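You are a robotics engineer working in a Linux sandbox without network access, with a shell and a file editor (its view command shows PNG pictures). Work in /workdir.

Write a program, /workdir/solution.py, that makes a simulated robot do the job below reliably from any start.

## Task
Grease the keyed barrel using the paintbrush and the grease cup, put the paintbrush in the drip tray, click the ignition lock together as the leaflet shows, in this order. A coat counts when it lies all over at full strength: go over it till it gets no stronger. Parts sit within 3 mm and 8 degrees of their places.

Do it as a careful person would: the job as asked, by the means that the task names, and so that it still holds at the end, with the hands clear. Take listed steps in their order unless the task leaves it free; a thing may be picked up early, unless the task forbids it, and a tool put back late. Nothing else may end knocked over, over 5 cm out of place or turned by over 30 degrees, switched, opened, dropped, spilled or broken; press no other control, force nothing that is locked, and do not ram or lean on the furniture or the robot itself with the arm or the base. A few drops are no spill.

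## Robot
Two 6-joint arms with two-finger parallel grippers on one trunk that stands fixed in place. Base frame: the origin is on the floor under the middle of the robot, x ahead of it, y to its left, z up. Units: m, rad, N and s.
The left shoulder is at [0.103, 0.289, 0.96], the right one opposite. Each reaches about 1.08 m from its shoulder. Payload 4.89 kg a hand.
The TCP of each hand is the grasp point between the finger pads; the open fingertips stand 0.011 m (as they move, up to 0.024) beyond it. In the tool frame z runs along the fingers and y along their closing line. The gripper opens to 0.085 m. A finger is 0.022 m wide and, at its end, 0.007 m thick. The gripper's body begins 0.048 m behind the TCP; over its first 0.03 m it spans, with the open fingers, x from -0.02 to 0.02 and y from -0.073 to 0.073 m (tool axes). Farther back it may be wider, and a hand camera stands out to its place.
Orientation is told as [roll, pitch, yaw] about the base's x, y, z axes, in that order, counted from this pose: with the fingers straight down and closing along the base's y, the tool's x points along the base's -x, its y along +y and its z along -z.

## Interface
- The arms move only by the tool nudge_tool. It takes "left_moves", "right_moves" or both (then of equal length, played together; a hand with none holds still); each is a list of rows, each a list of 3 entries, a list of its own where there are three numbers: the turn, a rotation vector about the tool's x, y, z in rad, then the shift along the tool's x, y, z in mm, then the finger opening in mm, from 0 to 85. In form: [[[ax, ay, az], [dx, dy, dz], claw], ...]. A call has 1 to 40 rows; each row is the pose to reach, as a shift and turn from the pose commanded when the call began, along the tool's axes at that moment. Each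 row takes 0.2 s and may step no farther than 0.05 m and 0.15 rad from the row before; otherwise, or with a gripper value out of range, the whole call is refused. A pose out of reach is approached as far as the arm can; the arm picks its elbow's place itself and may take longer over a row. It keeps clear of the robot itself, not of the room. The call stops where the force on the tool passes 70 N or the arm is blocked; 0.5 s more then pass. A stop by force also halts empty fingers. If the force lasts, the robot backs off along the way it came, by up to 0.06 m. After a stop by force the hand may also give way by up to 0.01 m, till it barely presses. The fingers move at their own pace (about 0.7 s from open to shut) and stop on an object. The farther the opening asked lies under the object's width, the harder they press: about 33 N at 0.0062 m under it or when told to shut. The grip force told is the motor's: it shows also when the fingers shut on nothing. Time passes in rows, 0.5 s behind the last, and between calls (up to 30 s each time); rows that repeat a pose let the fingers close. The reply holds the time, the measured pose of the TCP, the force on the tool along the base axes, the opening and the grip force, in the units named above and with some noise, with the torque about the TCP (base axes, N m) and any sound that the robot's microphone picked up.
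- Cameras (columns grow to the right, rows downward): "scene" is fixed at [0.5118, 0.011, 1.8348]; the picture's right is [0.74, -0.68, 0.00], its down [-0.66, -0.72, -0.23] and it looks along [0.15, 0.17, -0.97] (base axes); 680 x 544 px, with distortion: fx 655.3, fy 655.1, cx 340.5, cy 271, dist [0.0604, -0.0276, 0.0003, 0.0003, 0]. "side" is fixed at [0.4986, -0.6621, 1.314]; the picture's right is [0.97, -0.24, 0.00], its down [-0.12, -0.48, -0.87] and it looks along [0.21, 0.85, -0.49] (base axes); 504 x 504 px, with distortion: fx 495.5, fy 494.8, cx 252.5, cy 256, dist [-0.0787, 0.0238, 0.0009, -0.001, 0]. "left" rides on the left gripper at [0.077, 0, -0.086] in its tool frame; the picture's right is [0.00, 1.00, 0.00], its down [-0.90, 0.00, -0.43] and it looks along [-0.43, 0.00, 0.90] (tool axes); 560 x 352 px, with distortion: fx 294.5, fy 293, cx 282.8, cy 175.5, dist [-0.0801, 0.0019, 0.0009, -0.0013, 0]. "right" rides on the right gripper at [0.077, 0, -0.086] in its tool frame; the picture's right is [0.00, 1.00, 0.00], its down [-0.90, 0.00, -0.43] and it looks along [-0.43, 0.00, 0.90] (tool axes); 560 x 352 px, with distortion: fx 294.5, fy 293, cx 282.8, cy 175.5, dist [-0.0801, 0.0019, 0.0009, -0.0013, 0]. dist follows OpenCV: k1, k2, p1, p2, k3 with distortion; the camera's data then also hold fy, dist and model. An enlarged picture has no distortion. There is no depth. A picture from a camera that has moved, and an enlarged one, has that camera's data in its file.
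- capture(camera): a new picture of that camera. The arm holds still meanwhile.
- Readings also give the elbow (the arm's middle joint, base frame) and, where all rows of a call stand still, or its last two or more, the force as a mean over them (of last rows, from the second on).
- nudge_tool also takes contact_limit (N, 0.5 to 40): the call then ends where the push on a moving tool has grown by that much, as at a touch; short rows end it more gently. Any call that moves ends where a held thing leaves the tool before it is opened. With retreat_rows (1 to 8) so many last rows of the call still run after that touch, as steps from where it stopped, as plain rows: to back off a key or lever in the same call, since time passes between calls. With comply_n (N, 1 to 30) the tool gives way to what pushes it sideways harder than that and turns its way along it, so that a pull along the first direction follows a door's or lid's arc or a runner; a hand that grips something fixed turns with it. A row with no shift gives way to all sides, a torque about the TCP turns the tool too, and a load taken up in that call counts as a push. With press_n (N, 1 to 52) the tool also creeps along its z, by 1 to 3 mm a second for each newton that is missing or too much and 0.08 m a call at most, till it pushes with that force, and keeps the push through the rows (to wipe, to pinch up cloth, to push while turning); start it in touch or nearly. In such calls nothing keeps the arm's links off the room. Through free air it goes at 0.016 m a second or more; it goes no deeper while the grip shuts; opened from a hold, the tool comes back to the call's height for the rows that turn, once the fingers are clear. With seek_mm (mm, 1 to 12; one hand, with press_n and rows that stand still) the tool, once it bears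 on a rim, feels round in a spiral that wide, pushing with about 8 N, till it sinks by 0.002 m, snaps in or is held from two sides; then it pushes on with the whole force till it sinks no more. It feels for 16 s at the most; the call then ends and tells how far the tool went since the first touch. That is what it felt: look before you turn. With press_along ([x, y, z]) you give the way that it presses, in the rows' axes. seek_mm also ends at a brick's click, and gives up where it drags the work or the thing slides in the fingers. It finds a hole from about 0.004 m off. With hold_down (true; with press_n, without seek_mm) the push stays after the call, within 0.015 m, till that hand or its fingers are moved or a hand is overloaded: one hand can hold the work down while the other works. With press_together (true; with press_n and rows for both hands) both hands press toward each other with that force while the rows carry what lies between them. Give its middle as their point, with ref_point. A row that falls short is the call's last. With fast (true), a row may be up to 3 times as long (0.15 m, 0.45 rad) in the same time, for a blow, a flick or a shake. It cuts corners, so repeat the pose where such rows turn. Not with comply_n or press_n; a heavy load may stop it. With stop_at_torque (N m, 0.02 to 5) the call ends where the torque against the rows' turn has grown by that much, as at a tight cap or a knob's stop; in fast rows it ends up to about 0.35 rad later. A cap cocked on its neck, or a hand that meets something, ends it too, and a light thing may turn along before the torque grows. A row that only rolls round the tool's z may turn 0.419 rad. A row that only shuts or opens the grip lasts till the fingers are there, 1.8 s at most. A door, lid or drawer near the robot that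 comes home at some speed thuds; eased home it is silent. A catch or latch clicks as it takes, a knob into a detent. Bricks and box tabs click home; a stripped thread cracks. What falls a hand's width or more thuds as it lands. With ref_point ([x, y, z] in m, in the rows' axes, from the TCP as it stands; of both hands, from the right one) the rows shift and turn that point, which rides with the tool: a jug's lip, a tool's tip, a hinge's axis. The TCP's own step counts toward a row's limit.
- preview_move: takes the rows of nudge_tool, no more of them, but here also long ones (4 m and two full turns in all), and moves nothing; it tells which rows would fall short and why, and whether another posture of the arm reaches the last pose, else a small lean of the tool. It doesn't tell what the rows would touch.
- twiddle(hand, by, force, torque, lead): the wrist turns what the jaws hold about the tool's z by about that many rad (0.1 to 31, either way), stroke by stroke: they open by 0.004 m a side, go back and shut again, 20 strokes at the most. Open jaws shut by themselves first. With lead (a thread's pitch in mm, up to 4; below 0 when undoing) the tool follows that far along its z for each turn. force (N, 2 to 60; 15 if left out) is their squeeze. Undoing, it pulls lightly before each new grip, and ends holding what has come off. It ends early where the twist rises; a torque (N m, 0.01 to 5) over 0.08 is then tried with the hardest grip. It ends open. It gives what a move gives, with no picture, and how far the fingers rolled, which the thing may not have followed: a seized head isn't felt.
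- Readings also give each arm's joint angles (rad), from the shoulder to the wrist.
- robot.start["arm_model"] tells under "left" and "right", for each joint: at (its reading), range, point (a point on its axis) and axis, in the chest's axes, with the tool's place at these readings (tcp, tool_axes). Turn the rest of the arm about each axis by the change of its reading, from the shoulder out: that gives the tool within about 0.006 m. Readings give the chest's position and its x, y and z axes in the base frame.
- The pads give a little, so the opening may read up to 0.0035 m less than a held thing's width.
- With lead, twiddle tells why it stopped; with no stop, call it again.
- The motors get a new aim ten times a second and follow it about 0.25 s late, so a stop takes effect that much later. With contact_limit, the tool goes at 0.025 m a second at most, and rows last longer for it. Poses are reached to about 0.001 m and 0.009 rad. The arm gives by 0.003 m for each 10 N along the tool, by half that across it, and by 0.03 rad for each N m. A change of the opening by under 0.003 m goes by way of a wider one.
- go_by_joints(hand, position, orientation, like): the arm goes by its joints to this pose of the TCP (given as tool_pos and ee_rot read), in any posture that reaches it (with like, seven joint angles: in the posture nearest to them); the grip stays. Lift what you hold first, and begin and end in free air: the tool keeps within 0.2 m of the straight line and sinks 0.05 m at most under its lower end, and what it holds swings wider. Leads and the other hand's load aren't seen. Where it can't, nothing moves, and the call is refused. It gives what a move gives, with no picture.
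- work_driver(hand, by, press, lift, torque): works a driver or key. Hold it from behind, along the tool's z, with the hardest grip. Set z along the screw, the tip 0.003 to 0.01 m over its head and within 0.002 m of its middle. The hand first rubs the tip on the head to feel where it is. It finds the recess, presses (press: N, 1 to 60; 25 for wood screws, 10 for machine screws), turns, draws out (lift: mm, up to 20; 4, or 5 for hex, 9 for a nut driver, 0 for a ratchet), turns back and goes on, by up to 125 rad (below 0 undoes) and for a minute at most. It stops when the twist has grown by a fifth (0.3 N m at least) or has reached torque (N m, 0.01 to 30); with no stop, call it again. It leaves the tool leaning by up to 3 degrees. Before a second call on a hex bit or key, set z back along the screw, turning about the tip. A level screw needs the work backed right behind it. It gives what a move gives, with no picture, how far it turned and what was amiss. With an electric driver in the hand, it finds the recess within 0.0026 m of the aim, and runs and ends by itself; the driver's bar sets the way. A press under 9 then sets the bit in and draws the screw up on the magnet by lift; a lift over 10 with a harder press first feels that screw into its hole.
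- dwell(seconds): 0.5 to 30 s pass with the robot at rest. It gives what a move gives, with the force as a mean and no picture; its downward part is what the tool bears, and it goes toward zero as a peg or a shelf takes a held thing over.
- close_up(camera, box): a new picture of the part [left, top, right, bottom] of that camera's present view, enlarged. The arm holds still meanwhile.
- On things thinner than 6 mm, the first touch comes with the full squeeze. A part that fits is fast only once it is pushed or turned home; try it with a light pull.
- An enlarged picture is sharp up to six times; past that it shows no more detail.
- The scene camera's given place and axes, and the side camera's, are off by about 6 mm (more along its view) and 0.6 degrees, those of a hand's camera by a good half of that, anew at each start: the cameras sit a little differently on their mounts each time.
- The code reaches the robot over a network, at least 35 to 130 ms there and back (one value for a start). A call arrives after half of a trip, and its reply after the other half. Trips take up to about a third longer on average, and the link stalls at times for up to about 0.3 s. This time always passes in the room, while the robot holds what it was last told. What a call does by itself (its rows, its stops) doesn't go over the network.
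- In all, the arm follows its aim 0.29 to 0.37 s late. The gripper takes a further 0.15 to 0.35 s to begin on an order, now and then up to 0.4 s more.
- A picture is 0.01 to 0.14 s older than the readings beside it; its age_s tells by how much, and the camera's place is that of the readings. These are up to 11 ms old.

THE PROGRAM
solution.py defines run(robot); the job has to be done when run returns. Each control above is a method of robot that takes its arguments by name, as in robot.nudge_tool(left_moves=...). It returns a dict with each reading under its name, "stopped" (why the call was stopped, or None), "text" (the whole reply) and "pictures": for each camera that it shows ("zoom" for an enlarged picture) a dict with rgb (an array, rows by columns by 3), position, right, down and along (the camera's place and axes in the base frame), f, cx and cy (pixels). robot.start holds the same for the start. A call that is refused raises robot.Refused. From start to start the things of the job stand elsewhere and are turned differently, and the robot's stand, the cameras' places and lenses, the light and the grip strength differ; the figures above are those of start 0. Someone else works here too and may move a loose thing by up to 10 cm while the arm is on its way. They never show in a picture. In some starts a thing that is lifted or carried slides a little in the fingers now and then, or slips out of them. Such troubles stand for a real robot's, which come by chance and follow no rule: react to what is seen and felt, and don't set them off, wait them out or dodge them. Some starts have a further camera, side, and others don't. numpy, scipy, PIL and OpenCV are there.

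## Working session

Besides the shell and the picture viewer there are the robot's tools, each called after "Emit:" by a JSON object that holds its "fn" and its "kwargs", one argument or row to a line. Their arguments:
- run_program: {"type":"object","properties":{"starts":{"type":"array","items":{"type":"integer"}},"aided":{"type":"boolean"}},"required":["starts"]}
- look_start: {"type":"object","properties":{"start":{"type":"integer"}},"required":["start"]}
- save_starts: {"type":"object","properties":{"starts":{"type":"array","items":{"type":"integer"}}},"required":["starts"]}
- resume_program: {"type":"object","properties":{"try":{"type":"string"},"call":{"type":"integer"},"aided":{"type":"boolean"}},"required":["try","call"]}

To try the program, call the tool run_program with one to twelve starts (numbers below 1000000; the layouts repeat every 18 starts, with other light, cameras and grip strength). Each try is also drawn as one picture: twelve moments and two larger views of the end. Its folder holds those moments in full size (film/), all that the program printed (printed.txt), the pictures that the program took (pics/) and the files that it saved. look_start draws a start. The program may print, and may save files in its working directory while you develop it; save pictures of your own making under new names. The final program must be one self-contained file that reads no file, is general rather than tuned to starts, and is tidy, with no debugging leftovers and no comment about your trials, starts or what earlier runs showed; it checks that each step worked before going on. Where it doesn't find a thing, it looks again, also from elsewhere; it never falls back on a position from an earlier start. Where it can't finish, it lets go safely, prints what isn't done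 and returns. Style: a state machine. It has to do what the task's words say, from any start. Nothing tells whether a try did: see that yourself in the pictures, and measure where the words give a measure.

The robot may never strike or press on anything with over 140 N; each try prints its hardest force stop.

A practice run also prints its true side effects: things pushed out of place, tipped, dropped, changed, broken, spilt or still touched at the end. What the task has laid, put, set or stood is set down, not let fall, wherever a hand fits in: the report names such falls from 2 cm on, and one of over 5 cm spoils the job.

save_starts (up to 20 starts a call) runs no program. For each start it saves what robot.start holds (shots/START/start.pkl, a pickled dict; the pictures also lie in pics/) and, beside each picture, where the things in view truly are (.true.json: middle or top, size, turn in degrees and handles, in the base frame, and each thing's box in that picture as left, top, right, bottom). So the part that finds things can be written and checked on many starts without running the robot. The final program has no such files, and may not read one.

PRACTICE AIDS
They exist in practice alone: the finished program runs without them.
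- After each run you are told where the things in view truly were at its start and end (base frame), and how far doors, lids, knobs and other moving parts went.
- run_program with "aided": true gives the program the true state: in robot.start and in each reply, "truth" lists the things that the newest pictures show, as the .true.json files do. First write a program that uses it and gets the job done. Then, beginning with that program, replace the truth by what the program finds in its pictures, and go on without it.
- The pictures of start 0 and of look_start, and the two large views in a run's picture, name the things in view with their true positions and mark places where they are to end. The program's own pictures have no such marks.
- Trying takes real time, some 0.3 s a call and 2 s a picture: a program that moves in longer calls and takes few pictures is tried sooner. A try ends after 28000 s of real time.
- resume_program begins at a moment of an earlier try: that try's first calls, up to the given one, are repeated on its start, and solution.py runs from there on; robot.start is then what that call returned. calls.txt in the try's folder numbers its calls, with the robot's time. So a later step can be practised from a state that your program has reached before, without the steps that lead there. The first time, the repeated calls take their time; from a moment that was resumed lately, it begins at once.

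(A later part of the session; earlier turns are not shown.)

```bash
cd /workdir; cat src/50_bench.py src/65_eyes.py
```

```text
# ---------------------------------------------------------------- the bench

WORK_AREA = np.array([[-215.0, -255.0], [235.0, 420.0]])
FAR = 12.0


def gaps(points, obstacles, far=FAR):
    """The least distance, up to far, from the points to each obstacle."""
    found, columns = [], np.vstack([np.transpose(points), np.ones(len(points))])
    for shape, pose in obstacles:
        local = inverse(pose)[:3] @ columns
        near = local[:, (np.abs(local - shape.middle[:, None]) < (shape.high - shape.middle + far)[:, None]).all(axis=0)]
        found.append(min(far, shape.distance(near.T).min()) if near.size else far)
    return np.array(found or [far])


def tilt_of(pose):
    return angle_between(pose[:3, 2], UP)


class Bench:
    """What is known about the bench and the things on it."""

    def __init__(self):
        self.nest = None
        self.leaflet = frame((160, 0, 0))       # its foot, in the nest's frame
        self.parts = lock_parts()
        self.barrel = self.parts[-1]
        self.cup, self.tray, self.brush = grease_kit()
        self.things = [self.cup, self.tray, self.brush, *self.parts]
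        self.fitted = []

    def at(self, x, y, z=0.0):
        return carry(self.nest, (x, y, z))

    def grid(self, low, high, pitch):
        return np.array([self.at(x, y) for x in np.arange(low[0], high[0], pitch)
                         for y in np.arange(low[1], high[1], pitch)])

    def fixtures(self):
        return [(shape, self.nest) for shape in (TABLE, *FIXTURES)]

    def loose(self, *without):
        return [thing for thing in self.things if thing.pose is not None and thing not in without]

    def obstacles(self, *without):
        keep_out = [(LEAFLET, self.nest @ self.leaflet @ LEAFLET_SLOPE), (NEXT_STATION, self.nest)]
        return self.fixtures() + keep_out + [(thing.shape, thing.pose) for thing in self.loose(*without)]

    def screens(self, point, *without):
        """What stands near enough to the point to hide something there."""
        return [(thing.shape, thing.pose) for thing in self.loose(self.tray, *without)
                if norm(thing.middle - point) < thing.shape.radius + 45]

    def rested(self, thing, pose, way):
        """The pose moved along the upward way till the thing just lies on what is under it."""
        supports = self.fixtures() + [(t.shape, t.pose) for t in (self.tray,) if t.pose is not None and t is not thing]
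        pose = shifted(pose, 24 * way / way[2])
        for _ in range(8):
            pose = shifted(pose, -way * gaps(carry(pose, thing.points), supports).min())
        return pose

    def oddness(self, thing, pose):
        """How far the thing would sink into something at this pose, or float over everything."""
        others = [(other.shape, other.pose) for other in self.loose(thing, *self.clashes(thing, pose))]
        return abs(gaps(carry(pose, thing.points), self.fixtures() + others).min())

    def clashes(self, thing, pose):
        """The other things that are believed to be just where the thing would be at this pose."""
        middle = carry(pose, thing.shape.middle)
        others = [] if thing is self.tray else self.loose(thing, self.tray, *self.fitted)
        return [other for other in others if norm(other.middle - middle) < 12
                or thing.shape.distance(carry(inverse(pose), [other.middle]))[0] < 0]

    def bench_tint(self, view, nest):
        bare = carry(nest, [(x, y, 0) for x in (-98, -92, -86) for y in range(-200, 400, 4)])
        return np.median(tint(view.colours(bare[view.shows(bare)])), axis=0)

    def find_leaflet(self, view):
        """Its foot is the line behind the work at which a view of the bench turns brighter the most."""
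        strips = np.array([[(side * x, y, 0) for x in (1.5, 4, 8) for y in range(-160, 170, 8)] for side in (-1, 1)])

        def contrast(foot):
            before, behind = tint(view.colours(carry(self.nest @ foot, strips)))[..., 0].mean(axis=1)
            return behind - before

        feet = [frame((x, 0, 0), spin(yaw * DEG)) for x in range(165, 250, 2) for yaw in range(-16, 17)]
        self.leaflet = max((foot for foot in feet if contrast(foot) > 0.15), key=contrast, default=self.leaflet)

    def mask(self, view, thing):
        """How far each pixel counts in a search for the thing: not beyond the work area, and little on other things."""
        (x0, y0), (x1, y1) = WORK_AREA
        areas = [(carry(place, list(itertools.product(xs, ys, [0]))), value) for place, xs, ys, value in (
            (self.nest, (x0, x1), (y0, y1), 1.0), (self.nest, (85, x1), (300, y1), 0.3),
            (self.nest @ self.leaflet, (20, 120), (-240, 220), 0.0))]
        areas += [(carry(other.pose, other.points), 0.3) for other in self.loose(thing, self.tray)]
        mask = np.zeros(view.rgb.shape[:2], np.float32)
        for points, value in areas:
            cv2.fillConvexPoly(mask, cv2.convexHull(view.project(points).astype(np.int32)), value)
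        return mask

    def likeness(self, view, thing):
        """How like the thing's colour each pixel is."""
        tints = tint(cv2.GaussianBlur(view.rgb, (0, 0), 1)) - self.bench_tint(view, self.nest)
        off = (tints - thing.colour) / thing.spread
        return (self.mask(view, thing) / (1 + np.sum(off ** 2, axis=2) ** 2)).astype(np.float32)

    def scan(self, view, thing, tilts):
        """Where the thing may be in a view of the whole work area, the likeliest first."""
        shape, likeness, tried = thing.shape, self.likeness(view, thing), []
        size = np.ptp(WORK_AREA, axis=0)
        cell = size / ((3, 4) if shape.high[2] < 60 and shape.radius < 100 else (1, 1))
        for attitude in thing.attitudes(tilts, 90 * DEG, 7 if shape.radius > 100 else 10):
            lift = 4 - ((shape.body - shape.middle) @ attitude[2]).min()
            for x, y in itertools.product(*(np.arange(*span) for span in zip(WORK_AREA[0] + cell / 2, WORK_AREA[1], cell))):
                guess = thing.placed(self.at(x, y, lift), attitude)
                tried.append(view.search(shape, guess, max(cell) / 2, 2.0, likeness))
        spots = []
        for pose, _ in sorted(tried, key=lambda entry: -entry[1]):
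            near = sum(norm(carry(pose, shape.middle) - carry(spot, shape.middle)) < 20 for spot in spots)
            if near < 2 and len(spots) < 10:
                spots.append(pose)
        found = []
        for pose in spots:
            pose = self.rested(thing, pose, unit(view.eye - carry(pose, shape.middle)))
            prior = stiffness(4, 0.2 if thing in self.parts else 0.003, 0.2, height=1)
            pose = fit(shape, pose, [view], prior, shape.pitch * np.array([3, 2.3, 1.5, 1]))
            found.append(view.search(shape, pose, 0, likeness=likeness))
        return [pose for pose, score in sorted(found, key=lambda entry: -entry[1]) if score > 0.04]

    def free_spots(self, thing, count=2):
        """Flat places, well apart, where the thing can stand clear of the others and of the nest."""
        places = [(other, other.last_seen if other.pose is None else other.pose) for other in self.things]
        others = np.vstack([carry(pose, other.points[::4]) for other, pose in places
                            if other is not thing and pose is not None])

        def merit(point):
            room = min(np.linalg.norm((others - point)[:, :2], axis=1).min(), norm(point - self.at(0, 0)) - 35)
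            return min(room, 85) - 0.08 * norm(point - self.at(-50, 120))

        chosen = []
        rim = np.array([min(thing.shape.radius + 4, 34) * level(angle) for angle in ANY_YAW[::3]] + [np.zeros(3)])
        for point in sorted(self.grid((-155, 40), (70, 330), 15), key=merit, reverse=True):
            if len(chosen) < count and all(norm(point - other) > 55 for other in chosen):
                heights = [10 - gaps([place + 10 * UP], self.fixtures()).min() for place in point + rim]
                if np.ptp(heights) < 0.5:
                    chosen.append(point + heights[0] * UP)
        return chosen

    def twist(self, part):
        """By how much a part is turned from the way that the leaflet shows."""
        yaw = bearing(self.nest[:3, :3].T @ part.pose[:3, 0])
        return (yaw + part.period / 2) % part.period - part.period / 2 if part.period else 0.0

    def seated(self, part, depth=1.8):
        """Whether a part is in its place, turned rightly, and down to within this depth."""
        if part.pose is None:
            return False
        off = part.pose[:3, 3] - self.at(0, 0, part.seat)
        upright = tilt_of(part.pose) < 6 * DEG and abs(self.twist(part)) < 7 * DEG
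        return upright and norm(off[:2]) < 2.6 and -2 < off[2] < depth

    def under_brush(self, part):
        if self.brush.pose is None or part is self.brush:
            return False
        risen = np.vstack([carry(part.pose, part.points) + height * UP for height in range(8, 50, 8)])
        return gaps(risen, [(BRUSH, self.brush.pose)]).min() < 0

    def holds(self, part):
        return part in self.fitted and self.seated(part)

    def brush_in_tray(self):
        if self.brush.pose is None or self.tray.pose is None:
            return False
        local = carry(inverse(self.tray.pose) @ self.brush.pose, [(0, 0, 0), (0, 0, BRUSH.high[2])])
        return bool(np.all(np.abs(local) < (27, 148, 14)))

# ---------------------------------------------------------------- finding things

DEPTH_BIAS = 0.8                # a calibration takes things for this much farther off than they are


class Eyes:
    """Finds the things with the scene camera and measures them with those of the hands."""

    def __init__(self, rig, bench, pilot):
        self.rig, self.bench, self.pilot = rig, bench, pilot

    def vantage(self, arm, point, yaw, lean=0.0, distance=210):
        """A hand pose for a view of the point from above; the hand leans as far as its reach needs."""
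        for lean in np.arange(lean, MOST_LEAN, 4 * DEG):
            axes = hand_axes(arm.heading(point) + yaw * arm.outward, lean, bearing(point - arm.shoulder))
            hand = arm.camera.hand_pose(point, distance, axes)
            hand = shifted(hand, UP * max(0, self.bench.nest[2, 3] + 120 - hand[2, 3]))
            if arm.reaches(hand):
                return hand
        raise Trouble("a place to look at is out of reach")

    def vantages(self, arm, point, distance, screens):
        """Two hand poses, a quarter turn apart, from which little is hidden round the point."""
        around = point + 9 * np.array([level(angle) for angle in ANY_YAW[::3]])
        pairs = [[self.vantage(arm, point, (yaw + more) * DEG, distance=distance) for more in (0, 90)]
                 for yaw in (-60, -25, -95, 10, -130, 40)]

        def merit(pair):
            seen = sum(in_sight(around, carry(hand @ arm.camera.mount, (0, 0, 0)), screens).mean() for hand in pair)
            return round(2 * seen) if self.pilot.clearance(arm, pair) > 8 else 0

        return max(pairs, key=merit)

    def peer(self, arm, hand, point, half):
        self.pilot.go(arm, hand, WIDE)
        return arm.camera.look(point, half)

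    def nearer_arm(self, point):
        return min(self.rig.arms, key=lambda arm: (arm.load is not None, norm(arm.shoulder - point)))

    def find_station(self):
        """The nest's pose, roughly, from the whole scene picture."""
        middle, extent = np.array([750, 50, BENCH_HEIGHT]), np.array([480, 680, 0])
        ground = overhead([self.rig.scene.look(middle, np.inf)], middle - extent, middle + extent, middle[2] + 8, 0.7)
        tried = [ground.search(STATION, frame(middle, spin(yaw)), 330) for yaw in np.arange(-30, 31, 1.5) * DEG]
        self.bench.nest, score = max(tried, key=lambda entry: entry[1])
        if score < 0.12:
            raise Trouble("the nest is not to be seen")

    def calibrate(self, arm):
        """Finds how the hand's camera sits on its mount, and returns the nest's pose as that hand sees it."""
        nest, views = self.bench.nest, []
        for yaw, lean in ((-65, 0), (0, 28), (65, 0)):
            point = carry(nest, (0, 0, 10))
            view = self.peer(arm, self.vantage(arm, point, yaw * DEG, lean * DEG), point, 62 if views else np.inf)
            if not views:
                nest = fit(NEST, view.search(STATION, nest, 45)[0], [view], stiffness(5, 0.003, 0.03))
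                arm.camera.bench_tint = self.bench.bench_tint(view, nest)
                view = arm.camera.look(carry(nest, (0, 0, 10)), 62)
            views.append(view)
        mount, nest, score = calibrate(views, arm.camera.mount, nest)
        if score < 0.25:
            raise Trouble(f"the {arm.side} camera does not make out the nest")
        arm.camera.mount = shifted(mount, (0, 0, -DEPTH_BIAS))
        return shifted(nest, DEPTH_BIAS * UP)

    def overview(self):
        """The work area from straight above, brought into line with the nest."""
        for arm in self.rig.arms:
            self.pilot.make_way(arm)
        nest = self.bench.nest
        tiles = [self.rig.scene.look(self.bench.at(x, y), 165) for x in (-110, 80) for y in (-190, 40, 270)]
        view = overhead(tiles, nest[:2, 3] - (260, 300), nest[:2, 3] + (260, 440), nest[2, 3] + 10, 1.5)
        seen = fit(STATION, view.search(STATION, nest, 40)[0], [view], stiffness(5, 0.0003, 0.03, 8),
                   (5, 4, 3, 2, 1.5, 1.5))
        view.pose = nest @ inverse(seen) @ view.pose
        return view

    def survey(self):
        """Sees that each loose thing is where it is believed to be, and seeks those that are not."""
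        view = self.overview()
        self.bench.find_leaflet(view)
        for thing in self.bench.loose(*self.bench.fitted):
            if view.search(thing.shape, thing.pose, 3, likeness=self.bench.likeness(view, thing))[1] < thing.faintest:
                thing.lose()
        for thing in 3 * self.bench.things:
            if thing.pose is None:
                self.seek(thing, view)
        if len(self.bench.loose()) < len(self.bench.things):
            raise Trouble("two things cannot be told apart")

    def scan(self, view, thing, tilts, count):
        if thing is self.bench.barrel:
            band = view.blue_spot(self.bench.nest[2, 3] + 18, self.bench.mask(view, thing))
            if band is not None:
                yield thing.placed(band, np.eye(3))
        yield from self.bench.scan(view, thing, tilts)[:count]

    def places(self, thing, overview):
        """Poses at which a lost thing may be: where it was, where the overview has its like, then from elsewhere."""
        if overview is None:
            yield thing.last_seen
            overview = self.overview()
        yield from self.scan(overview, thing, thing.usual, 4)
        if thing.last_seen is not None and thing in self.bench.parts:
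            yield thing.last_seen
        yield from self.scan(overview, thing, thing.rare, 3)
        for y in (-170, 0, 170, 340):
            point = self.bench.at(-20, y)
            arm = self.nearer_arm(point)
            view = self.peer(arm, self.vantage(arm, point, 0.0, distance=380), point, np.inf)
            yield from self.scan(view, thing, thing.usual + thing.rare, 2)

    def seek(self, thing, overview=None):
        """Inspects place after place till it is sure of the thing, or has tried enough to trust the likeliest."""
        best, tried = None, []
        for guess in self.places(thing, overview):
            middle = carry(guess, thing.shape.middle)
            if all(norm((middle - other)[:2]) > 12 for other in tried):
                tried.append(middle)
                seen = self.inspect(thing, guess)
                if seen.score > (best.score if best else 0.83 * thing.sure):
                    best = seen
                if best and (best.score > thing.sure or len(tried) > 5):
                    break
        if best is None:
            raise Trouble(f"the {thing.name} is not to be found")
        for other in self.bench.clashes(thing, best.pose):
            other.lose()
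        thing.pose, thing.score = best.pose, best.score

    def inspect(self, thing, guess):
        """A sighting of the thing near a guessed pose, from two close views."""
        point = carry(guess, thing.shape.middle)
        arm, screens = self.nearer_arm(point), self.bench.screens(point, thing)
        views = [self.peer(arm, hand, point, min(thing.shape.radius + 16, 130))
                 for hand in self.vantages(arm, point, 210 if thing in self.bench.parts else 300, screens)]
        return self.identify(thing, guess, views, screens, arm.camera.bench_tint)

    def identify(self, thing, guess, views, screens, bench_tint):
        """The thing's likeliest pose in the views; it scores less if it is odd, and 0 if it is something else."""
        shape, point = thing.shape, carry(guess, thing.shape.middle)
        prior = stiffness(4, thing.wobble, 0.25, min(4, 75 * thing.wobble))

        def sighting(pose):
            return Sighting(shape, pose, views, screens, 0.04 * max(0, self.bench.oddness(thing, pose) - 2.5))

        def fitted(pose):
            return sighting(fit(shape, pose, views, prior, screens=screens))

        def sightings(attitudes, middle=point, radius=max(16, 0.6 * min(shape.radius, 45))):
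            guesses = [thing.placed(middle, attitude) for attitude in attitudes]
            return [sighting(pose) for pose in candidates(shape, guesses, views, radius, prior, screens)]

        def on_its_side():
            attitudes, bands = thing.attitudes((LYING,), 45 * DEG, 4.5), [view.blue_spot(point[2]) for view in views]
            if thing is self.bench.barrel and all(band is not None for band in bands):
                return sightings(attitudes, meeting(views, bands, point), 5)
            return sightings(attitudes)

        def likeliest():
            return thing.right_way_round(max(found, key=lambda seen: seen.evidence).pose, views)

        def in_doubt():
            return max(seen.score for seen in found) < thing.sure + 0.05

        if thing in self.bench.parts:
            found = sightings(thing.attitudes((UPRIGHT, 25 * DEG), 30 * DEG, 9))
            found += sightings(thing.attitudes((INVERTED,), 30 * DEG, 9))
            found += on_its_side() if in_doubt() else []
        else:
            found = [fitted(thing.right_way_round(guess, views))]
            found += sightings([found[0].pose[:3, :3]], carry(found[0].pose, shape.middle), 8) if thing.grips else []
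        if thing.grips and in_doubt():
            pose = likeliest()
            found += sightings(thing.variants(pose), carry(pose, shape.middle))
        if thing.grips and thing.period:
            pose = likeliest()
            turned = [pose @ frame(R=spin(yaw)) for yaw in np.arange(20 * DEG, thing.period - 15 * DEG, 8 * DEG)]
            found.append(fitted(best_of(shape, turned, views, screens).pose))
        seen = sighting(polish(thing, [likeliest()], views, prior, screens).pose)
        inside = carry(seen.pose, shape.body)
        colours = np.vstack([tint(view.colours(inside))[view.sees(inside, screens)] for view in views])
        alike = len(colours) and norm((np.median(colours, axis=0) - bench_tint - thing.colour) / thing.spread) < 2.2
        if not alike or any(other.score > seen.score for other in self.bench.clashes(thing, seen.pose)):
            seen.score = 0.0
        return seen

    def screens(self, point, *without):
        """The hands and the things that may hide something near the point."""
        hands = [(hand_shape(round(arm.opening)), arm.pose) for arm in self.rig.arms
                 if norm(arm.pose[:3, 3] - point) < 320]
        held = [(arm.load.thing.shape, arm.carried) for arm in self.rig.arms
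                if arm.load and arm.load.thing not in without]
        return hands + held + self.bench.screens(point, *without)

    def refine(self, thing, views, prior, radius=5, least=0.3):
        """Fits a thing that should be about where it is believed to be; it is lost if it is not."""
        screens = self.screens(thing.middle, thing) + [(NEST, self.bench.nest)]
        slid = views[0].search(thing.shape, thing.pose, radius, screens=screens)[0]
        seen = polish(thing, [thing.pose, slid], views, prior, screens)
        if seen.score < least:
            thing.lose()
            raise Trouble(f"the {thing.name} is no longer where it was")
        thing.pose = seen.pose

    def confirm(self, arm, thing, radius=5, least=0.3):
        """A look at a thing from the hand that is over it."""
        view = arm.camera.look(thing.middle, thing.shape.radius + radius)
        self.refine(thing, [view], stiffness(2, 0.01, 0.05, 0.3), radius, least)

    def watch(self, arm, point):
        """Brings the other hand's camera, if it is idle and has room, to where it sees the point from the side."""
        helper = self.rig.other(arm)
        for distance, side in itertools.product((270, 320, 380), (75, 60, 90, 45, 105, 30, 15)):
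            towards = -side * DEG * helper.outward
            hand = helper.camera.hand_pose(point, distance, hand_axes(towards, 35 * DEG, towards))
            free = helper.load is None and helper.reaches(hand) and helper.room(hand, arm) > 25
            if free and self.pilot.clearance(helper, [hand]) > 8:
                self.pilot.go(helper, hand, WIDE)
                return

    def views(self, point, half):
        """Close views of the point from the hands that face it."""
        return [arm.camera.look(point, half) for arm in self.rig.arms if arm.camera.faces(point)]

    def weigh_up(self, arm, views, radius=5, least=0.3):
        """Measures how the load sits in the hand, even if it has slid and swung; tells whether it was seen."""
        thing, guess, hand = arm.load.thing, arm.carried, arm.pose
        screens = self.screens(carry(guess, thing.shape.middle), thing)

        def seen_near(guesses, reach):
            prior = grip_stiffness(hand, guess, arm.load.grip)
            return polish(thing, [guess, *candidates(thing.shape, guesses, views, reach, prior, screens)],
                          views, prior, screens)

        if not views:
            return False
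        seen = seen_near([guess], radius)
        if seen.score < 0.45:
            pads = hand @ frame(15 * UP)
            swung = [pads @ frame(R=turn([0, angle * DEG, 0])) @ inverse(pads) @ guess for angle in range(-72, 73, 4)]
            other = seen_near(swung, 20)
            if other.score > max(0.38, seen.score + 0.08) and other.evidence > seen.evidence:
                seen = other
        if seen.score > least:
            arm.load.seat = inverse(hand) @ seen.pose
        return seen.score > least

    def measure(self, arm, views):
        if not self.weigh_up(arm, views):
            raise Trouble(f"the {arm.load.thing.name} is not seen in the {arm.side} hand")

    def recheck(self, arm, views):
        """For a load whose seat is best known from the grasp: measures it anew only if it has clearly moved."""
        thing, arm.load.seat = arm.load.thing, arm.load.as_grasped
        unmoved = Sighting(thing.shape, arm.carried, views, self.screens(carry(arm.carried, thing.shape.middle), thing))
        self.weigh_up(arm, views, 8, max(0.45, unmoved.score + 0.2))
```

```bash
cd /workdir; cat src/55_plan.py src/60_pilot.py
```

```text
# ---------------------------------------------------------------- planning grasps

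HOVER = 42.0        # the hand waits this far above its grasp
MOST_LEAN = 66 * DEG
LEANS = DEG * np.array([0, 7, -7, 15, -15] + [sign * a for a in range(25, 125, 10) for sign in (1, -1)])


@dataclass
class Stance:
    """A hand's pose on a grip, in the thing's frame and before its yaw about the thing's axis."""
    grip: Grip
    lean: float
    pose: np.ndarray
    cost: float


@dataclass
class Plan:
    arm: Arm
    grip: Grip
    grasp: np.ndarray   # the hand's pose at the thing
    goal: np.ndarray    # the thing's pose when it is put down
    cost: float


def stances(grips, leans, depths=(2, 4, 6.5, 10), aside=0.0):
    """The stances in which the pads, their middle or a strip aside of it, cover enough of the grip; firmest first."""
    found = []
    for grip, lean, share, depth in itertools.product(grips, leans, (0.2, 0.5, 0.8), depths):
        axes = FINGERS_DOWN @ turn([0, lean, 0])
        tips = UP * (grip.low + share * (grip.high - grip.low)) + axes @ (aside * np.sign(axes[2, 0]), 0, depth)
        on_pad = (np.outer(np.arange(grip.low + 0.25, grip.high, 0.5), UP) - tips) @ axes
        covered = 0.5 * np.sum((np.abs(on_pad[:, 0]) < 10) & (on_pad[:, 2] < -0.7))
        if covered >= 4:
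            slant = abs(math.sin(lean))
            cost = grip.cost + 0.8 * slant + max(0, 14 - covered) / 5 + 0.35 * max(0, 5 - depth) * slant
            found.append(Stance(grip, lean, frame(tips - tip_length(grip.width) * axes[:, 2], axes), cost))
    return sorted(found, key=lambda stance: stance.cost)


@lru_cache(maxsize=None)
def hand_points(grip):
    """Points on a hand that is about to close on this grip."""
    shut = hand_shape(grip.width).samples[:, :3]
    return np.vstack([hand_shape(grip.span).samples[::2, :3], shut[shut[:, 2] > 18]])


def way_out(hand):
    """The steepest way up along the faces of the pads."""
    return unit(UP - hand[:3, 1] * hand[2, 1])


def arm_points(arm, hand, points):
    """Points of the hand and its load, and the sides of the wrist that face the bench and the leaflet."""
    joints = arm.joints(hand)
    return np.vstack([carry(hand, points), joints - 62 * UP, joints + 62 * unit((1, 0, -0.6))])


def strain(arm, hand, grip, obstacles):
    """How awkward a hand pose is to reach and how tight it is there; infinite if it will not do."""
    if -hand[2, 2] < math.cos(MOST_LEAN):
        return np.inf
    hover = shifted(hand, HOVER * way_out(hand))
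    spare, roll = min(arm.spare(hand), arm.spare(hover)), abs(arm.roll(hand))
    if spare < REACH_SPARE or roll > ROLL_RANGE - 10 * DEG:
        return np.inf
    points = arm_points(arm, hand, hand_points(grip))
    clear = gaps(points, obstacles)
    if clear.min() < 0.8 or any(gaps(points + up * way_out(hand), obstacles).min() < 0.8 for up in (14, 28, HOVER)):
        return np.inf
    return 3 * np.sum(np.maximum(0, 1 - clear / 6) ** 2) + max(0, 25 - spare) / 25 + 0.08 * roll + 1 + hand[2, 2]


def landing(arm, seat, grip, goals, obstacles):
    """The least awkward hand pose that brings a thing, seated so in the hand, to one of the goals."""
    best, unseat = (np.inf, None), inverse(seat)
    for cost, goal in goals:
        if cost < best[0] - 0.3:
            hand = goal @ unseat
            best = min(best, (cost + strain(arm, hand, grip, obstacles), hand), key=lambda entry: entry[0])
    return best


def plan_move(thing, goals, any_yaw, choices, arms, obstacles):
    """The best way to take the thing to one of the goals, which are pairs of cost and pose; or None.

    With any_yaw, the thing may arrive turned about its own axis.
    """
    best, loosest = None, np.inf
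    for stance in choices:
        if stance.cost > loosest:
            break
        grip, landings = stance.grip, {}
        for arm, yaw in itertools.product(arms, grip.yaws_on(thing.pose)):
            hold, key = frame(R=spin(yaw)) @ stance.pose, (arm, None if any_yaw else yaw)
            grasp = thing.pose @ hold
            if stance.cost + landings.get(key, [0])[0] >= (best.cost if best else np.inf):
                continue
            cost = stance.cost + strain(arm, grasp, grip, obstacles)
            if cost == np.inf or thing.shape.distance(carry(hold, hand_shape(grip.width + 4).samples[:, :3])).min() < 1:
                continue
            if key not in landings:
                landings[key] = landing(arm, inverse(stance.pose if any_yaw else hold), grip, goals, obstacles)
            cost += landings[key][0]
            if cost < (best.cost if best else np.inf):
                best = Plan(arm, grip, grasp, landings[key][1] @ inverse(hold), cost)
                loosest = min(loosest, cost - 0.2, stance.cost + max(0.8, cost / 3))
    return best


class Planner:
    """Chooses the goals for a thing and finds the grasp that takes it there."""

    def __init__(self, rig, bench):
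        self.rig, self.bench = rig, bench
        self.slack = 0.0        # in a tight place, the fingers may be stopped this much short of their grasp

    @property
    def idle(self):
        return [arm for arm in self.rig.arms if arm.load is None]

    def obstacles(self, *without):
        return [(shape, shifted(pose, -self.slack * UP)) for shape, pose in self.bench.obstacles(*without)]

    def seat_goals(self, part):
        yaws = np.arange(0, 359 * DEG, part.period) if part.period else ANY_YAW
        return [(0.0, self.bench.nest @ frame(part.seat * UP, spin(yaw))) for yaw in yaws]

    def spot_goals(self, part, attitudes):
        """The free places with each of the attitudes, which are pairs of cost and turn."""
        return [(0.3 * rank + cost, frame(spot - (part.points @ attitude[2]).min() * UP, attitude))
                for rank, spot in enumerate(self.bench.free_spots(part)) for cost, attitude in attitudes]

    def standing_goals(self, part):
        """Upright on a free place; a round part is squat, and rights itself from a slant."""
        slants = (0,) if part.period else (0, 22 * DEG, -22 * DEG)
        return self.spot_goals(part, [(2 * abs(slant), spin(yaw) @ turn([0, slant, 0]))
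                                      for slant in slants for yaw in ANY_YAW[::3]])

    def lying_goals(self, part):
        """On its side with its top towards the robot, from where a hand can stand it up."""
        axis = part.pose[:3, 2]
        headings = [bearing(axis)] if abs(axis[2]) < 0.7 else bearing(part.pose[:3, 0]) + ANY_YAW[::6]
        return self.spot_goals(part, [
            (abs(off), spin(np.pi + off - heading) @ swing(axis, level(heading)) @ part.pose[:3, :3])
            for heading in headings for off in (0, 35 * DEG, -35 * DEG)])

    def held_goals(self, arm):
        """On a free place, tilted as the thing now is in the hand."""
        return self.spot_goals(arm.load.thing, [(0.0, spin(yaw) @ arm.carried[:3, :3]) for yaw in ANY_YAW[::2]])

    def brush_goals(self, pose, lifts):
        """The brush over a pose, rolled any way and lifted a little, as the fingers need room under it."""
        return [(0.2 * lift, shifted(pose, lift * UP) @ frame(R=spin(yaw))) for lift in lifts for yaw in ANY_YAW]

    def rest_goals(self):
        return self.brush_goals(self.bench.nest @ BRUSH_ON_REST, (0, 3, 6, 10, 14))

    def tray_goals(self):
        brush, floor = self.bench.brush, carry(self.bench.tray.pose, (0, 0, 8.4))
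        poses = [brush.placed(floor, self.bench.tray.pose[:3, :3] @ turn([end, 0, 0])) for end in (LYING, -LYING)]
        return [goal for pose in poses for goal in self.brush_goals(pose, (3, 7, 10, 13, 16, 19))]

    def to_seat(self, part, *without):
        goals = self.seat_goals(part)
        loose = [(other.shape, other.pose) for other in self.bench.loose(part, *self.bench.fitted, *without)]
        if gaps(carry(goals[0][1], part.points), loose).min() < 4:
            return None
        return plan_move(part, goals, not part.period, stances(part.grips, LEANS[:7]), self.idle,
                         self.obstacles(part, *without))

    def to_spot(self, part, *without):
        """To a free place, upright if that can be done at once and else on its side."""
        obstacles, ways = self.obstacles(part, *without), [(self.standing_goals(part), True)]
        ways += [(self.lying_goals(part), False)] if tilt_of(part.pose) > 50 * DEG else []
        leans, aside = (np.pi - LEANS, -7) if tilt_of(part.pose) > 125 * DEG else (LEANS, 7)
        choices = [stances(part.grips, leans), stances(part.grips, leans[5:], aside=aside)]
        plans = (plan_move(part, goals, any_yaw, choice, self.idle, obstacles)
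                 for goals, any_yaw in ways for choice in choices)
        return next(filter(None, plans), None)

    def to_hold(self, barrel, *without):
        """The barrel by the flats of its key, in line with the left hand."""
        return plan_move(barrel, self.standing_goals(barrel), True, stances([KEY_FLATS], LEANS[:1]), [self.rig.left],
                         self.obstacles(barrel, *without))

    def to_paint(self, brush, *without):
        """The brush deep in the right hand, slanting forward like a pen."""
        return plan_move(brush, self.tray_goals(), True, stances([HANDLE], [60 * DEG], [9]), [self.rig.right],
                         self.obstacles(brush, *without))

    def to_rest(self, brush, *without):
        return self.lay_brush(self.rest_goals(), without)

    def to_tray(self, brush, *without):
        return self.lay_brush(self.tray_goals(), without)

    def lay_brush(self, goals, without):
        brush, choices = self.bench.brush, stances([HANDLE, HANDLE_MIDDLE], [LYING], (3.0, 6.5))
        return plan_move(brush, goals, True, choices, self.idle, self.obstacles(brush, *without))

    def goal_for(self, arm, *choices):
        """The goal that suits what the hand holds, from the first of these lists that has one."""
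        for goals in choices:
            hand = landing(arm, arm.load.seat, arm.load.grip, goals, self.bench.obstacles())[1]
            if hand is not None:
                return hand @ arm.load.seat
        raise Trouble(f"there is no room to put down the {arm.load.thing.name}")

    def resting_place(self, arm):
        """Where to put what the hand holds out of the way."""
        if arm.load.thing is self.bench.brush:
            return self.goal_for(arm, self.rest_goals(), self.tray_goals())
        return self.goal_for(arm, self.standing_goals(arm.load.thing), self.held_goals(arm))

    def in_the_way(self, thing, planner):
        """A loose thing near this one or near the nest without which the planner finds a way; or None."""
        def distance(other):
            near = gaps(carry(other.pose, other.points), [(thing.shape, thing.pose)], 90)[0]
            return min(near, norm(other.middle - self.bench.at(0, 0)))

        others = [other for other in self.bench.loose(thing, *self.bench.fitted) if other.grips]
        others = sorted((other for other in others if distance(other) < 80), key=distance)
        for count in range(1, len(others) + 1):
            if planner(thing, *others[:count]):
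                return others[count - 1]
        return None

    def clearing(self, thing, planner):
        """What to move first, and how, where the planner cannot take a thing as it lies."""
        brush = self.bench.brush
        moved = brush if self.bench.under_brush(thing) else self.in_the_way(thing, planner) or thing
        if moved is not brush:
            return moved, self.to_spot(moved)
        return brush, self.to_rest(brush) if thing is brush or self.bench.brush_in_tray() else self.to_tray(brush)

# ---------------------------------------------------------------- moving about

class Pilot:
    """Takes the hands from place to place over the things on the bench."""

    def __init__(self, rig, bench):
        self.rig, self.bench = rig, bench

    @staticmethod
    def outline(arm):
        """Points of the hand and of what it holds, in the tool's frame."""
        load = arm.load
        hand = hand_shape(load.grip.width if load else arm.jaw).samples[::2, :3]
        return np.vstack([hand, carry(load.seat, load.thing.points)]) if load else hand

    def clearance(self, arm, poses):
        points, obstacles = self.outline(arm), self.bench.obstacles()
        return min(gaps(arm_points(arm, pose, points), obstacles).min() for pose in poses)

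    def route(self, arm, goal):
        """Up, across and down to the goal, no higher than the things on the way make it."""
        points = self.outline(arm)

        def over(height, step):
            floor = self.bench.nest[2, 3] + height
            return [arm.drawn_in(shifted(pose, UP * max(0, floor - carry(pose, points)[:, 2].min())))
                    for pose in [arm.aim] + arm.steps([goal], step, step / 320)]

        heights = range(40 if arm.load else 80, 161, 20)
        way = over(max(heights, key=lambda h: min(self.clearance(arm, over(h, 25)), FAR - 1) - h / 100), 44)
        return [way[0], *way, way[-1], goal, goal]

    def spread(self, arm, jaw):
        """Has an empty hand open so far on its next move, and lifts it first if it has no room for that."""
        cramped = gaps(carry(arm.aim, hand_shape(jaw).samples[:, :3]), self.bench.obstacles()).min() < 6
        if cramped and jaw > arm.jaw:
            arm.move(arm.drawn_in(shifted(arm.aim, 45 * UP)))
        arm.jaw = jaw

    def go(self, arm, goal, jaw=None):
        """Moves a hand to the goal, once the other one is out of the way."""
        if jaw is not None and arm.load is None:
            self.spread(arm, jaw)
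        way, other = self.route(arm, goal), self.rig.other(arm)
        if min(arm.room(pose, other) for pose in way) < (0 if other.load else 25):
            self.make_way(other)
        arm.move(*way, step=49.0)

    def make_way(self, arm):
        """Takes an empty hand to its rest, and a loaded one low over the bench to its own side."""
        if arm.load:
            here, there = carry(arm.carried, arm.load.thing.shape.middle), self.bench.at(-110, 260 * arm.outward, 110)
            swung = spin(arm.heading(there) - arm.heading(here))
            goal = frame(there + swung @ (arm.aim[:3, 3] - here), swung @ arm.aim[:3, :3])
        else:
            self.spread(arm, WIDE)
            goal = arm.rest
        if norm(arm.aim[:3, 3] - goal[:3, 3]) > 10:
            arm.move(*self.route(arm, goal), step=49.0)
```

```bash
cd /workdir; cat src/70_hands.py src/75_painter.py src/80_job.py
```

```text
# ---------------------------------------------------------------- handling things

DOWN = 3.0      # a part that is this near its place has passed every rim
MOST_SLACK = 2.0


class Hands:
    """Picks things up, sets them down and fits the parts of the lock."""

    def __init__(self, rig, bench, pilot, eyes, planner):
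        self.rig, self.bench, self.pilot, self.eyes, self.planner = rig, bench, pilot, eyes, planner

    def grip(self, thing, plan):
        arm, hold = plan.arm, inverse(thing.pose) @ plan.grasp
        self.pilot.go(arm, shifted(plan.grasp, HOVER * way_out(plan.grasp)), plan.grip.span)
        self.eyes.confirm(arm, thing, 0.3 * thing.shape.radius, 0.75 * thing.sure)
        grasp = thing.pose @ hold
        if norm(grasp[:3, 3] - plan.grasp[:3, 3]) > 9:
            raise Trouble(f"the {thing.name} has moved")
        arm.move(shifted(grasp, HOVER * way_out(grasp)))
        if not arm.feel(grasp, 4, step=4.0) or norm(arm.pose[:3, 3] - grasp[:3, 3]) < 3:
            arm.settle(grasp)
            arm.set_jaw(0)
        if not -3.5 < arm.opening - plan.grip.width < 1.5:
            self.withdraw(arm, plan.grip)
            thing.lose()
            raise Trouble(f"the {arm.side} hand did not get hold of the {thing.name}")
        missed = carry(inverse(arm.pose), grasp[:3, 3]) * (1, 0, 1)
        arm.load, arm.clicked, thing.pose = Load(thing, shifted(inverse(hold), missed), plan.grip), False, None

    def pick(self, thing, plan):
        self.grip(thing, plan)
        self.rise(plan.arm)

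    @staticmethod
    def rise(arm):
        arm.move(shifted(arm.aim, HOVER * way_out(arm.aim)), step=14.0)

    def withdraw(self, arm, grip):
        arm.set_jaw(grip.span)
        self.rise(arm)

    def let_go(self, arm):
        thing, grip = arm.load.thing, arm.load.grip
        thing.pose, thing.clicked, arm.load = arm.carried, thing.snaps and arm.clicked, None
        self.withdraw(arm, grip)

    def hover(self, arm, goal):
        """Brings the load to just over its goal."""
        obstacles, points = self.bench.obstacles(), arm.load.thing.points
        lift = next((h for h in range(8, 70, 2) if gaps(carry(goal, points) + h * UP, obstacles).min() > 7.5), 70)
        hand = goal @ inverse(arm.load.seat)
        self.pilot.go(arm, shifted(hand, (lift + 12) * UP))
        if arm.feel(shifted(hand, lift * UP), 3, step=4.0):
            arm.move(shifted(arm.aim, 8 * UP))
        return lift

    def line_up(self, arm, goal, lift):
        """Puts the load straight over its goal, and returns the hand's pose at the goal."""
        hand = goal @ inverse(arm.load.seat)
        if self.pilot.clearance(arm, [shifted(hand, lift * UP)]) < -1:
            raise Trouble(f"the {arm.load.thing.name} has shifted in the fingers too far")
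        arm.move(shifted(hand, lift * UP), step=10.0)
        arm.settle(shifted(hand, lift * UP))
        return hand

    def put(self, arm, goal):
        """Sets the load down at the goal."""
        thing = arm.load.thing
        lift = self.hover(arm, goal)
        if thing in self.bench.parts:
            point = carry(arm.carried, thing.shape.middle)
            self.eyes.watch(arm, point)
            self.eyes.weigh_up(arm, self.eyes.views(point, thing.shape.radius + 10))
        hand = self.line_up(arm, goal, lift)
        arm.feel(shifted(hand, -10 * UP), 1.5, step=1.0)
        self.let_go(arm)
        if thing in self.bench.parts:
            thing.lose()
            self.eyes.seek(thing)
        else:
            thing.pose = self.bench.rested(thing, goal, UP)

    def free(self, thing, planner):
        """The planner's way to take the thing; first it is stood up, or rid of its neighbours, if need be."""
        self.planner.slack = 0.0
        for _ in range(7):
            plan = None if self.bench.under_brush(thing) else planner(thing)
            if plan:
                return plan
            moved, plan = self.planner.clearing(thing, planner)
            if plan:
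                self.pick(moved, plan)
                self.put(plan.arm, plan.goal)
            elif self.planner.slack == MOST_SLACK:
                break
            self.planner.slack = 0.0 if plan else self.planner.slack + MOST_SLACK / 2
        thing.lose()
        raise Trouble(f"the {thing.name} cannot be taken where it lies")

    def take(self, thing, planner):
        plan = self.free(thing, planner)
        self.pick(thing, plan)
        return plan

    def empty(self):
        """Sets down what the hands hold: the brush on its rest, a part on a free place unless it has clicked home."""
        for arm in self.rig.arms:
            arm.send([arm.aim] * 3)
            arm.ease()
        for arm in filter(None, map(self.rig.holder_of, self.bench.things)):
            if arm.load.thing.snaps and arm.clicked:
                self.let_go(arm)
            else:
                self.put(arm, self.planner.resting_place(arm))

    def lower(self, arm):
        """Lets go of the load on whatever lies under it."""
        if arm.load:
            arm.feel(shifted(arm.aim, (self.bench.nest[2, 3] - arm.aim[2, 3]) * UP), 3, step=4.0)
            self.let_go(arm)

    def aim_at_mate(self, arm, goal):
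        """Measures the held part and the one that is to guide it; returns the goal set onto that."""
        part = arm.load.thing
        point = carry(arm.carried, (0, 0, 0))
        views = self.eyes.views(point, 40)
        self.eyes.measure(arm, views)
        if part.mate is None:
            nest = fit(NEST, self.bench.nest, views, stiffness(1, 0.001, 0.003, 0.3), FINE, self.eyes.screens(point))
            return nest @ inverse(self.bench.nest) @ goal
        mate = self.bench.parts[part.mate]
        self.eyes.refine(mate, views, stiffness(1, 0.01, 0.03, 0.3), radius=0, least=0.18)
        return frame(np.r_[mate.pose[:2, 3], goal[2, 3]], spin(self.bench.twist(mate)) @ goal[:3, :3])

    def push_home(self, arm, goal, hand):
        """Lowers the held part into its place, pressing as far as need be; tells whether it got there."""
        part = arm.load.thing
        arm.feel(shifted(hand, -3 * UP), 3)
        for force, options in ((20 if part.snaps else 8, {}), (26 if part.snaps else 8, {"seek_mm": 3})):
            if arm.clicked or not part.snaps and arm.carried[2, 3] - goal[2, 3] < DOWN:
                return True
            arm.press(-UP, force, rows=8, **options)
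            arm.ease()
            if not arm.clicked:
                self.eyes.measure(arm, self.eyes.views(carry(arm.carried, part.shape.middle), 40))
                if arm.carried[2, 3] - goal[2, 3] < DOWN:
                    return True
        return arm.clicked

    def insert(self, arm, goal):
        part = arm.load.thing
        lift = self.hover(arm, goal)
        self.eyes.watch(arm, carry(arm.carried, (0, 0, 0)))
        for _ in range(3):
            goal = self.aim_at_mate(arm, goal)
            if self.push_home(arm, goal, self.line_up(arm, goal, lift - 4)):
                break
            arm.move(shifted(arm.aim, (goal[2, 3] + lift - arm.carried[2, 3]) * UP), step=5.0)
        else:
            raise Trouble(f"the {part.name} does not go into its place")
        self.let_go(arm)
        part.pose = goal
        self.eyes.refine(part, self.eyes.views(part.middle, 40), stiffness(2, 0.05, 0.08, 2))

    def thumb(self, part):
        """Presses on the top of a part that stands in its place but has not clicked."""
        arm = self.eyes.nearer_arm(part.middle)
        top = carry(part.pose, part.shape.high[2] * UP)
        hand = frame(top + tip_length(part.thumbs) * UP, hand_axes(arm.heading(top)))
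        self.pilot.go(arm, shifted(hand, 12 * UP), part.thumbs)
        arm.clicked = False
        arm.feel(shifted(hand, -4 * UP), 3)
        arm.press(-UP, 32, rows=8)
        arm.ease()
        part.clicked = arm.clicked
        self.rise(arm)
        part.lose()
        self.eyes.seek(part)

# ---------------------------------------------------------------- greasing

BARREL_RADIUS = 6.5
GREASE_LEVEL = 38.0
WAFERS = 22.5 * DEG         # the two rows of wafers lie this far round from the flats of the key
STROKE_HEIGHTS = (9.5, 9.5, 9.5, 12, 14.5, 17, 19.5, 22, 24, 26, 26, 26)
STROKE = DEG * np.array([-27, -27, -13, 8, 28, 42, 42])
STEEP = 72 * DEG
COATED, NO_STRONGER = 0.25, 0.06


class Painter:
    """The left hand rolls the barrel to and fro while the right one holds the loaded brush against it."""

    def __init__(self, rig, bench, pilot, eyes):
        self.holder, self.worker = rig.left, rig.right
        self.bench, self.pilot, self.eyes = bench, pilot, eyes
        self.spot = None        # where the brush meets the barrel's axis
        self.rounds = []        # the strength of the coat after each round
        self.dipped = False     # whether the brush has had fresh grease for this round
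        self.brushed = False    # whether both rows of wafers have been gone over in this round

    @property
    def heading(self):
        return self.holder.heading(self.spot) + 52 * DEG

    def barrel_hand(self, side, roll=0.0, height=18.0):
        """The holder's pose that has this side's row of wafers, at this height, towards the brush."""
        barrel = frame(self.spot - height * UP, spin(self.heading + side * np.pi / 2 - WAFERS + roll))
        return barrel @ inverse(self.holder.load.seat)

    def brush_hand(self, tip, heading, steep=0.0):
        """The worker's pose that has the brush's tip at this point."""
        seat, axes = self.worker.load.seat, hand_axes(heading)
        axes = swing(axes @ seat[:3, 2], math.sin(steep) * UP - math.cos(steep) * level(heading)) @ axes
        return frame(tip - axes @ seat[:3, 3], axes)

    def before(self, gap):
        return self.brush_hand(self.spot - (BARREL_RADIUS + gap) * level(self.heading), self.heading)

    def lookout(self):
        """The worker's pose from which its camera sees the barrel past the brush."""
        axes = self.before(0)[:3, :3]
        return frame(self.spot - axes @ (-100, 90, 130), axes)

    def choose_spot(self):
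        """Low over free ground, where both hands can reach and have room."""
        grounds = self.bench.free_spots(self.bench.barrel, 8) + [self.bench.at(-80, 20)]
        for self.spot in (ground + height * UP for height in (62, 100) for ground in grounds):
            stands = [(self.holder, self.barrel_hand(side, roll, max(STROKE_HEIGHTS)))
                      for side in (1, -1) for roll in STROKE]
            stands += [(self.worker, pose) for pose in (self.before(0), self.before(60), self.lookout())]
            if all(arm.reaches(pose) and self.pilot.clearance(arm, [pose]) > 8 for arm, pose in stands):
                return
        raise Trouble("there is no room to grease the barrel")

    def dip(self):
        cup, worker = self.bench.cup, self.worker
        heading = worker.heading(cup.middle) + 120 * DEG
        self.pilot.go(worker, self.brush_hand(carry(cup.pose, (0, 0, 85)) + 105 * level(heading), heading, STEEP))
        self.eyes.confirm(worker, cup, 15)
        surface = self.brush_hand(carry(cup.pose, (0, 0, GREASE_LEVEL)), heading, STEEP)
        self.pilot.go(worker, shifted(surface, 32 * UP))
        touched = worker.feel(shifted(surface, 8 * UP), 2, step=4.0) or worker.feel(shifted(surface, -12 * UP), 1.5, 1.0)
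        depth = surface[2, 3] - worker.pose[2, 3]
        worker.move(shifted(worker.aim, (32 + depth) * UP), step=10.0)
        if not touched or depth < -10:
            raise Trouble("the brush did not reach the grease")
        self.dipped = True

    def check_holds(self):
        for arm in (self.holder, self.worker):
            if arm.load.swung > 10 * DEG:
                raise Trouble(f"the {arm.load.thing.name} has swung in the fingers")

    def brush_on(self, side):
        holder, worker = self.holder, self.worker
        self.pilot.go(holder, self.barrel_hand(side))
        worker.move(self.before(15), self.before(15))
        views = self.eyes.views(self.spot - 20 * level(self.heading), 45)
        self.eyes.measure(holder, views)
        self.eyes.recheck(worker, views)
        self.check_holds()
        holder.move(self.barrel_hand(side, STROKE[0], STROKE_HEIGHTS[0]))
        worker.move(self.before(4))
        worker.settle(self.before(4))
        worker.press(level(self.heading), 1, rows=40)
        worker.press(level(self.heading), 1, rows=10, hold_down=True)
        touching = (worker.pose - self.before(0))[:3, 3] @ level(self.heading) < 9
        if touching:
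            holder.play([self.barrel_hand(side, roll, height) for count, height in enumerate(STROKE_HEIGHTS)
                         for roll in STROKE[::(-1) ** count][2:]], fast=True)
        worker.aim = worker.pose
        worker.move(self.before(60))
        if not touching:
            raise Trouble("the brush missed the barrel")

    def strength(self, side):
        """How much more amber than the bare metal the coat is, piece by piece over one row of wafers."""
        holder, worker = self.holder, self.worker
        self.pilot.go(worker, self.lookout())
        facing = wrap(bearing(self.spot - carry(worker.pose, worker.camera.mount[:3, 3])) - self.heading)
        self.pilot.go(holder, self.barrel_hand(side, facing))
        self.eyes.measure(holder, self.eyes.views(self.spot + 8 * UP, 36))
        self.check_holds()
        view = worker.camera.look(self.spot, 18)

        def amber(angle, half):
            across, along = np.meshgrid(np.linspace(-half, half, 16), np.linspace(7.6, 26.2, 90))
            points = np.dstack([np.full_like(along, BARREL_RADIUS + 0.2), across, along]) @ spin(angle).T
            rgb = view.colours(carry(holder.carried, points)).reshape(6, 15, 2, 8, 3).mean(axis=(1, 3))
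            return (rgb[..., 0] - rgb[..., 2]) / (rgb.mean(axis=-1) + 1)

        row = side * np.pi / 2 + WAFERS
        return amber(row, 2.8) - np.median(amber(row - 58 * DEG, 1.0))

    def finished(self):
        """Whether the coat is all over and the last round has made it no stronger; a long job ends on its mean."""
        if len(self.rounds) < 2:
            return False
        before, after = np.sort(self.rounds[-2:], axis=1)
        if len(self.rounds) < 6:
            return after.min() > COATED and np.max(after - before) < NO_STRONGER
        return np.median(after[0]) > COATED and np.mean(after - before) < NO_STRONGER / 3

    def coat(self):
        """One round, or what is left of it: fresh grease, both rows of wafers, and a look at each."""
        sides = (1, -1)[::(-1) ** len(self.rounds)]
        self.choose_spot()
        self.pilot.go(self.holder, self.barrel_hand(sides[0]))
        if not self.dipped:
            self.dip()
        if not self.brushed:
            self.pilot.go(self.worker, self.before(60))
            for side in sides:
                self.brush_on(side)
            self.brushed = True
        self.rounds.append([self.strength(side) for side in sides[::-1]])
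        self.dipped = self.brushed = False
        if len(self.rounds) % 4 == 0 and not self.finished():
            raise Trouble("the coat does not come to full strength with this hold")

# ---------------------------------------------------------------- the job

class State(Enum):
    ORIENT = auto()
    SURVEY = auto()
    TAKE_BARREL = auto()
    TAKE_BRUSH = auto()
    GREASE = auto()
    STOW_BRUSH = auto()
    STAND_BARREL = auto()
    FIT_PART = auto()
    RECOVER = auto()
    GIVE_UP = auto()
    DONE = auto()


class Job:
    """The state machine: each state is a method that returns the next state."""
    MOST_TROUBLES, MOST_SECONDS = 40, 5000

    def __init__(self, robot):
        self.rig, self.bench = Rig(robot), Bench()
        self.pilot, self.planner = Pilot(self.rig, self.bench), Planner(self.rig, self.bench)
        self.eyes = Eyes(self.rig, self.bench, self.pilot)
        self.hands = Hands(self.rig, self.bench, self.pilot, self.eyes, self.planner)
        self.painter = Painter(self.rig, self.bench, self.pilot, self.eyes)
        self.oriented, self.greased, self.troubles = False, False, 0

    def run(self):
        state = State.ORIENT
        while state is not State.DONE:
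            print(f"{self.rig.readings['time']:5.0f} s  {state.name}")
            try:
                state = getattr(self, state.name.lower())()
            except Exception as trouble:
                print("trouble:", trouble)
                self.troubles += 1
                hopeless = self.troubles > self.MOST_TROUBLES or self.rig.readings["time"] > self.MOST_SECONDS
                state = State.GIVE_UP if hopeless else State.RECOVER
        print("not done: " + "; ".join(self.undone()) if self.undone() else "the job is done")

    def undone(self):
        steps = [("greasing the barrel", self.greased), ("the brush in the drip tray", self.bench.brush_in_tray())]
        steps += [(f"fitting the {part.name}", self.bench.holds(part)) for part in self.bench.parts]
        return [step for step, done in steps if not done]

    def orient(self):
        for arm in self.rig.arms:
            arm.move(arm.rest)
        self.eyes.find_station()
        seen = []
        for arm in self.rig.arms:
            self.bench.nest = self.eyes.calibrate(arm)
            seen.append(self.bench.nest)
        self.bench.nest = nudged(seen[0], difference(seen[1], seen[0]) / 2)
        self.oriented = True
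        return State.SURVEY

    def survey(self):
        self.eyes.survey()
        self.bench.fitted = list(itertools.takewhile(lambda p: p.clicked or self.bench.seated(p), self.bench.fitted))
        if not self.greased:
            return State.TAKE_BARREL
        if not self.bench.brush_in_tray():
            return State.TAKE_BRUSH
        return State.DONE if self.bench.fitted == self.bench.parts else State.FIT_PART

    def take_barrel(self):
        self.hands.free(self.bench.brush, self.planner.to_paint)
        self.hands.take(self.bench.barrel, self.planner.to_hold)
        return State.TAKE_BRUSH

    def take_brush(self):
        self.hands.take(self.bench.brush, self.planner.to_tray if self.greased else self.planner.to_paint)
        return State.STOW_BRUSH if self.greased else State.GREASE

    def grease(self):
        self.painter.coat()
        self.greased = self.painter.finished()
        return State.STOW_BRUSH if self.greased else State.GREASE

    def stow_brush(self):
        arm = self.rig.holder_of(self.bench.brush)
        self.hands.put(arm, self.planner.goal_for(arm, self.planner.tray_goals()))
        return State.STAND_BARREL

    def stand_barrel(self):
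        arm = self.rig.holder_of(self.bench.barrel)
        if arm:
            self.hands.put(arm, self.planner.resting_place(arm))
        return State.SURVEY

    def fit_part(self):
        part = self.bench.parts[len(self.bench.fitted)]
        if not part.clicked and not self.bench.seated(part, 3.0 if part.snaps else 1.8):
            plan = self.hands.take(part, self.planner.to_seat)
            self.hands.insert(plan.arm, plan.goal)
        if part.snaps and not part.clicked and self.bench.seated(part, 3.0):
            self.hands.thumb(part)
        if not part.clicked and not self.bench.seated(part, 0.8 if part.snaps else 1.8):
            raise Trouble(f"the {part.name} does not sit right")
        self.bench.fitted.append(part)
        return State.SURVEY

    def recover(self):
        if not self.oriented:
            return State.ORIENT
        self.hands.empty()
        return State.SURVEY

    def give_up(self):
        if self.oriented:
            with suppress(Exception):
                self.hands.empty()
            for arm, step in itertools.product(self.rig.arms, (self.hands.lower, self.pilot.make_way)):
                with suppress(Exception):
                    step(arm)
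        return State.DONE


def run(robot):
    Job(robot).run()
```

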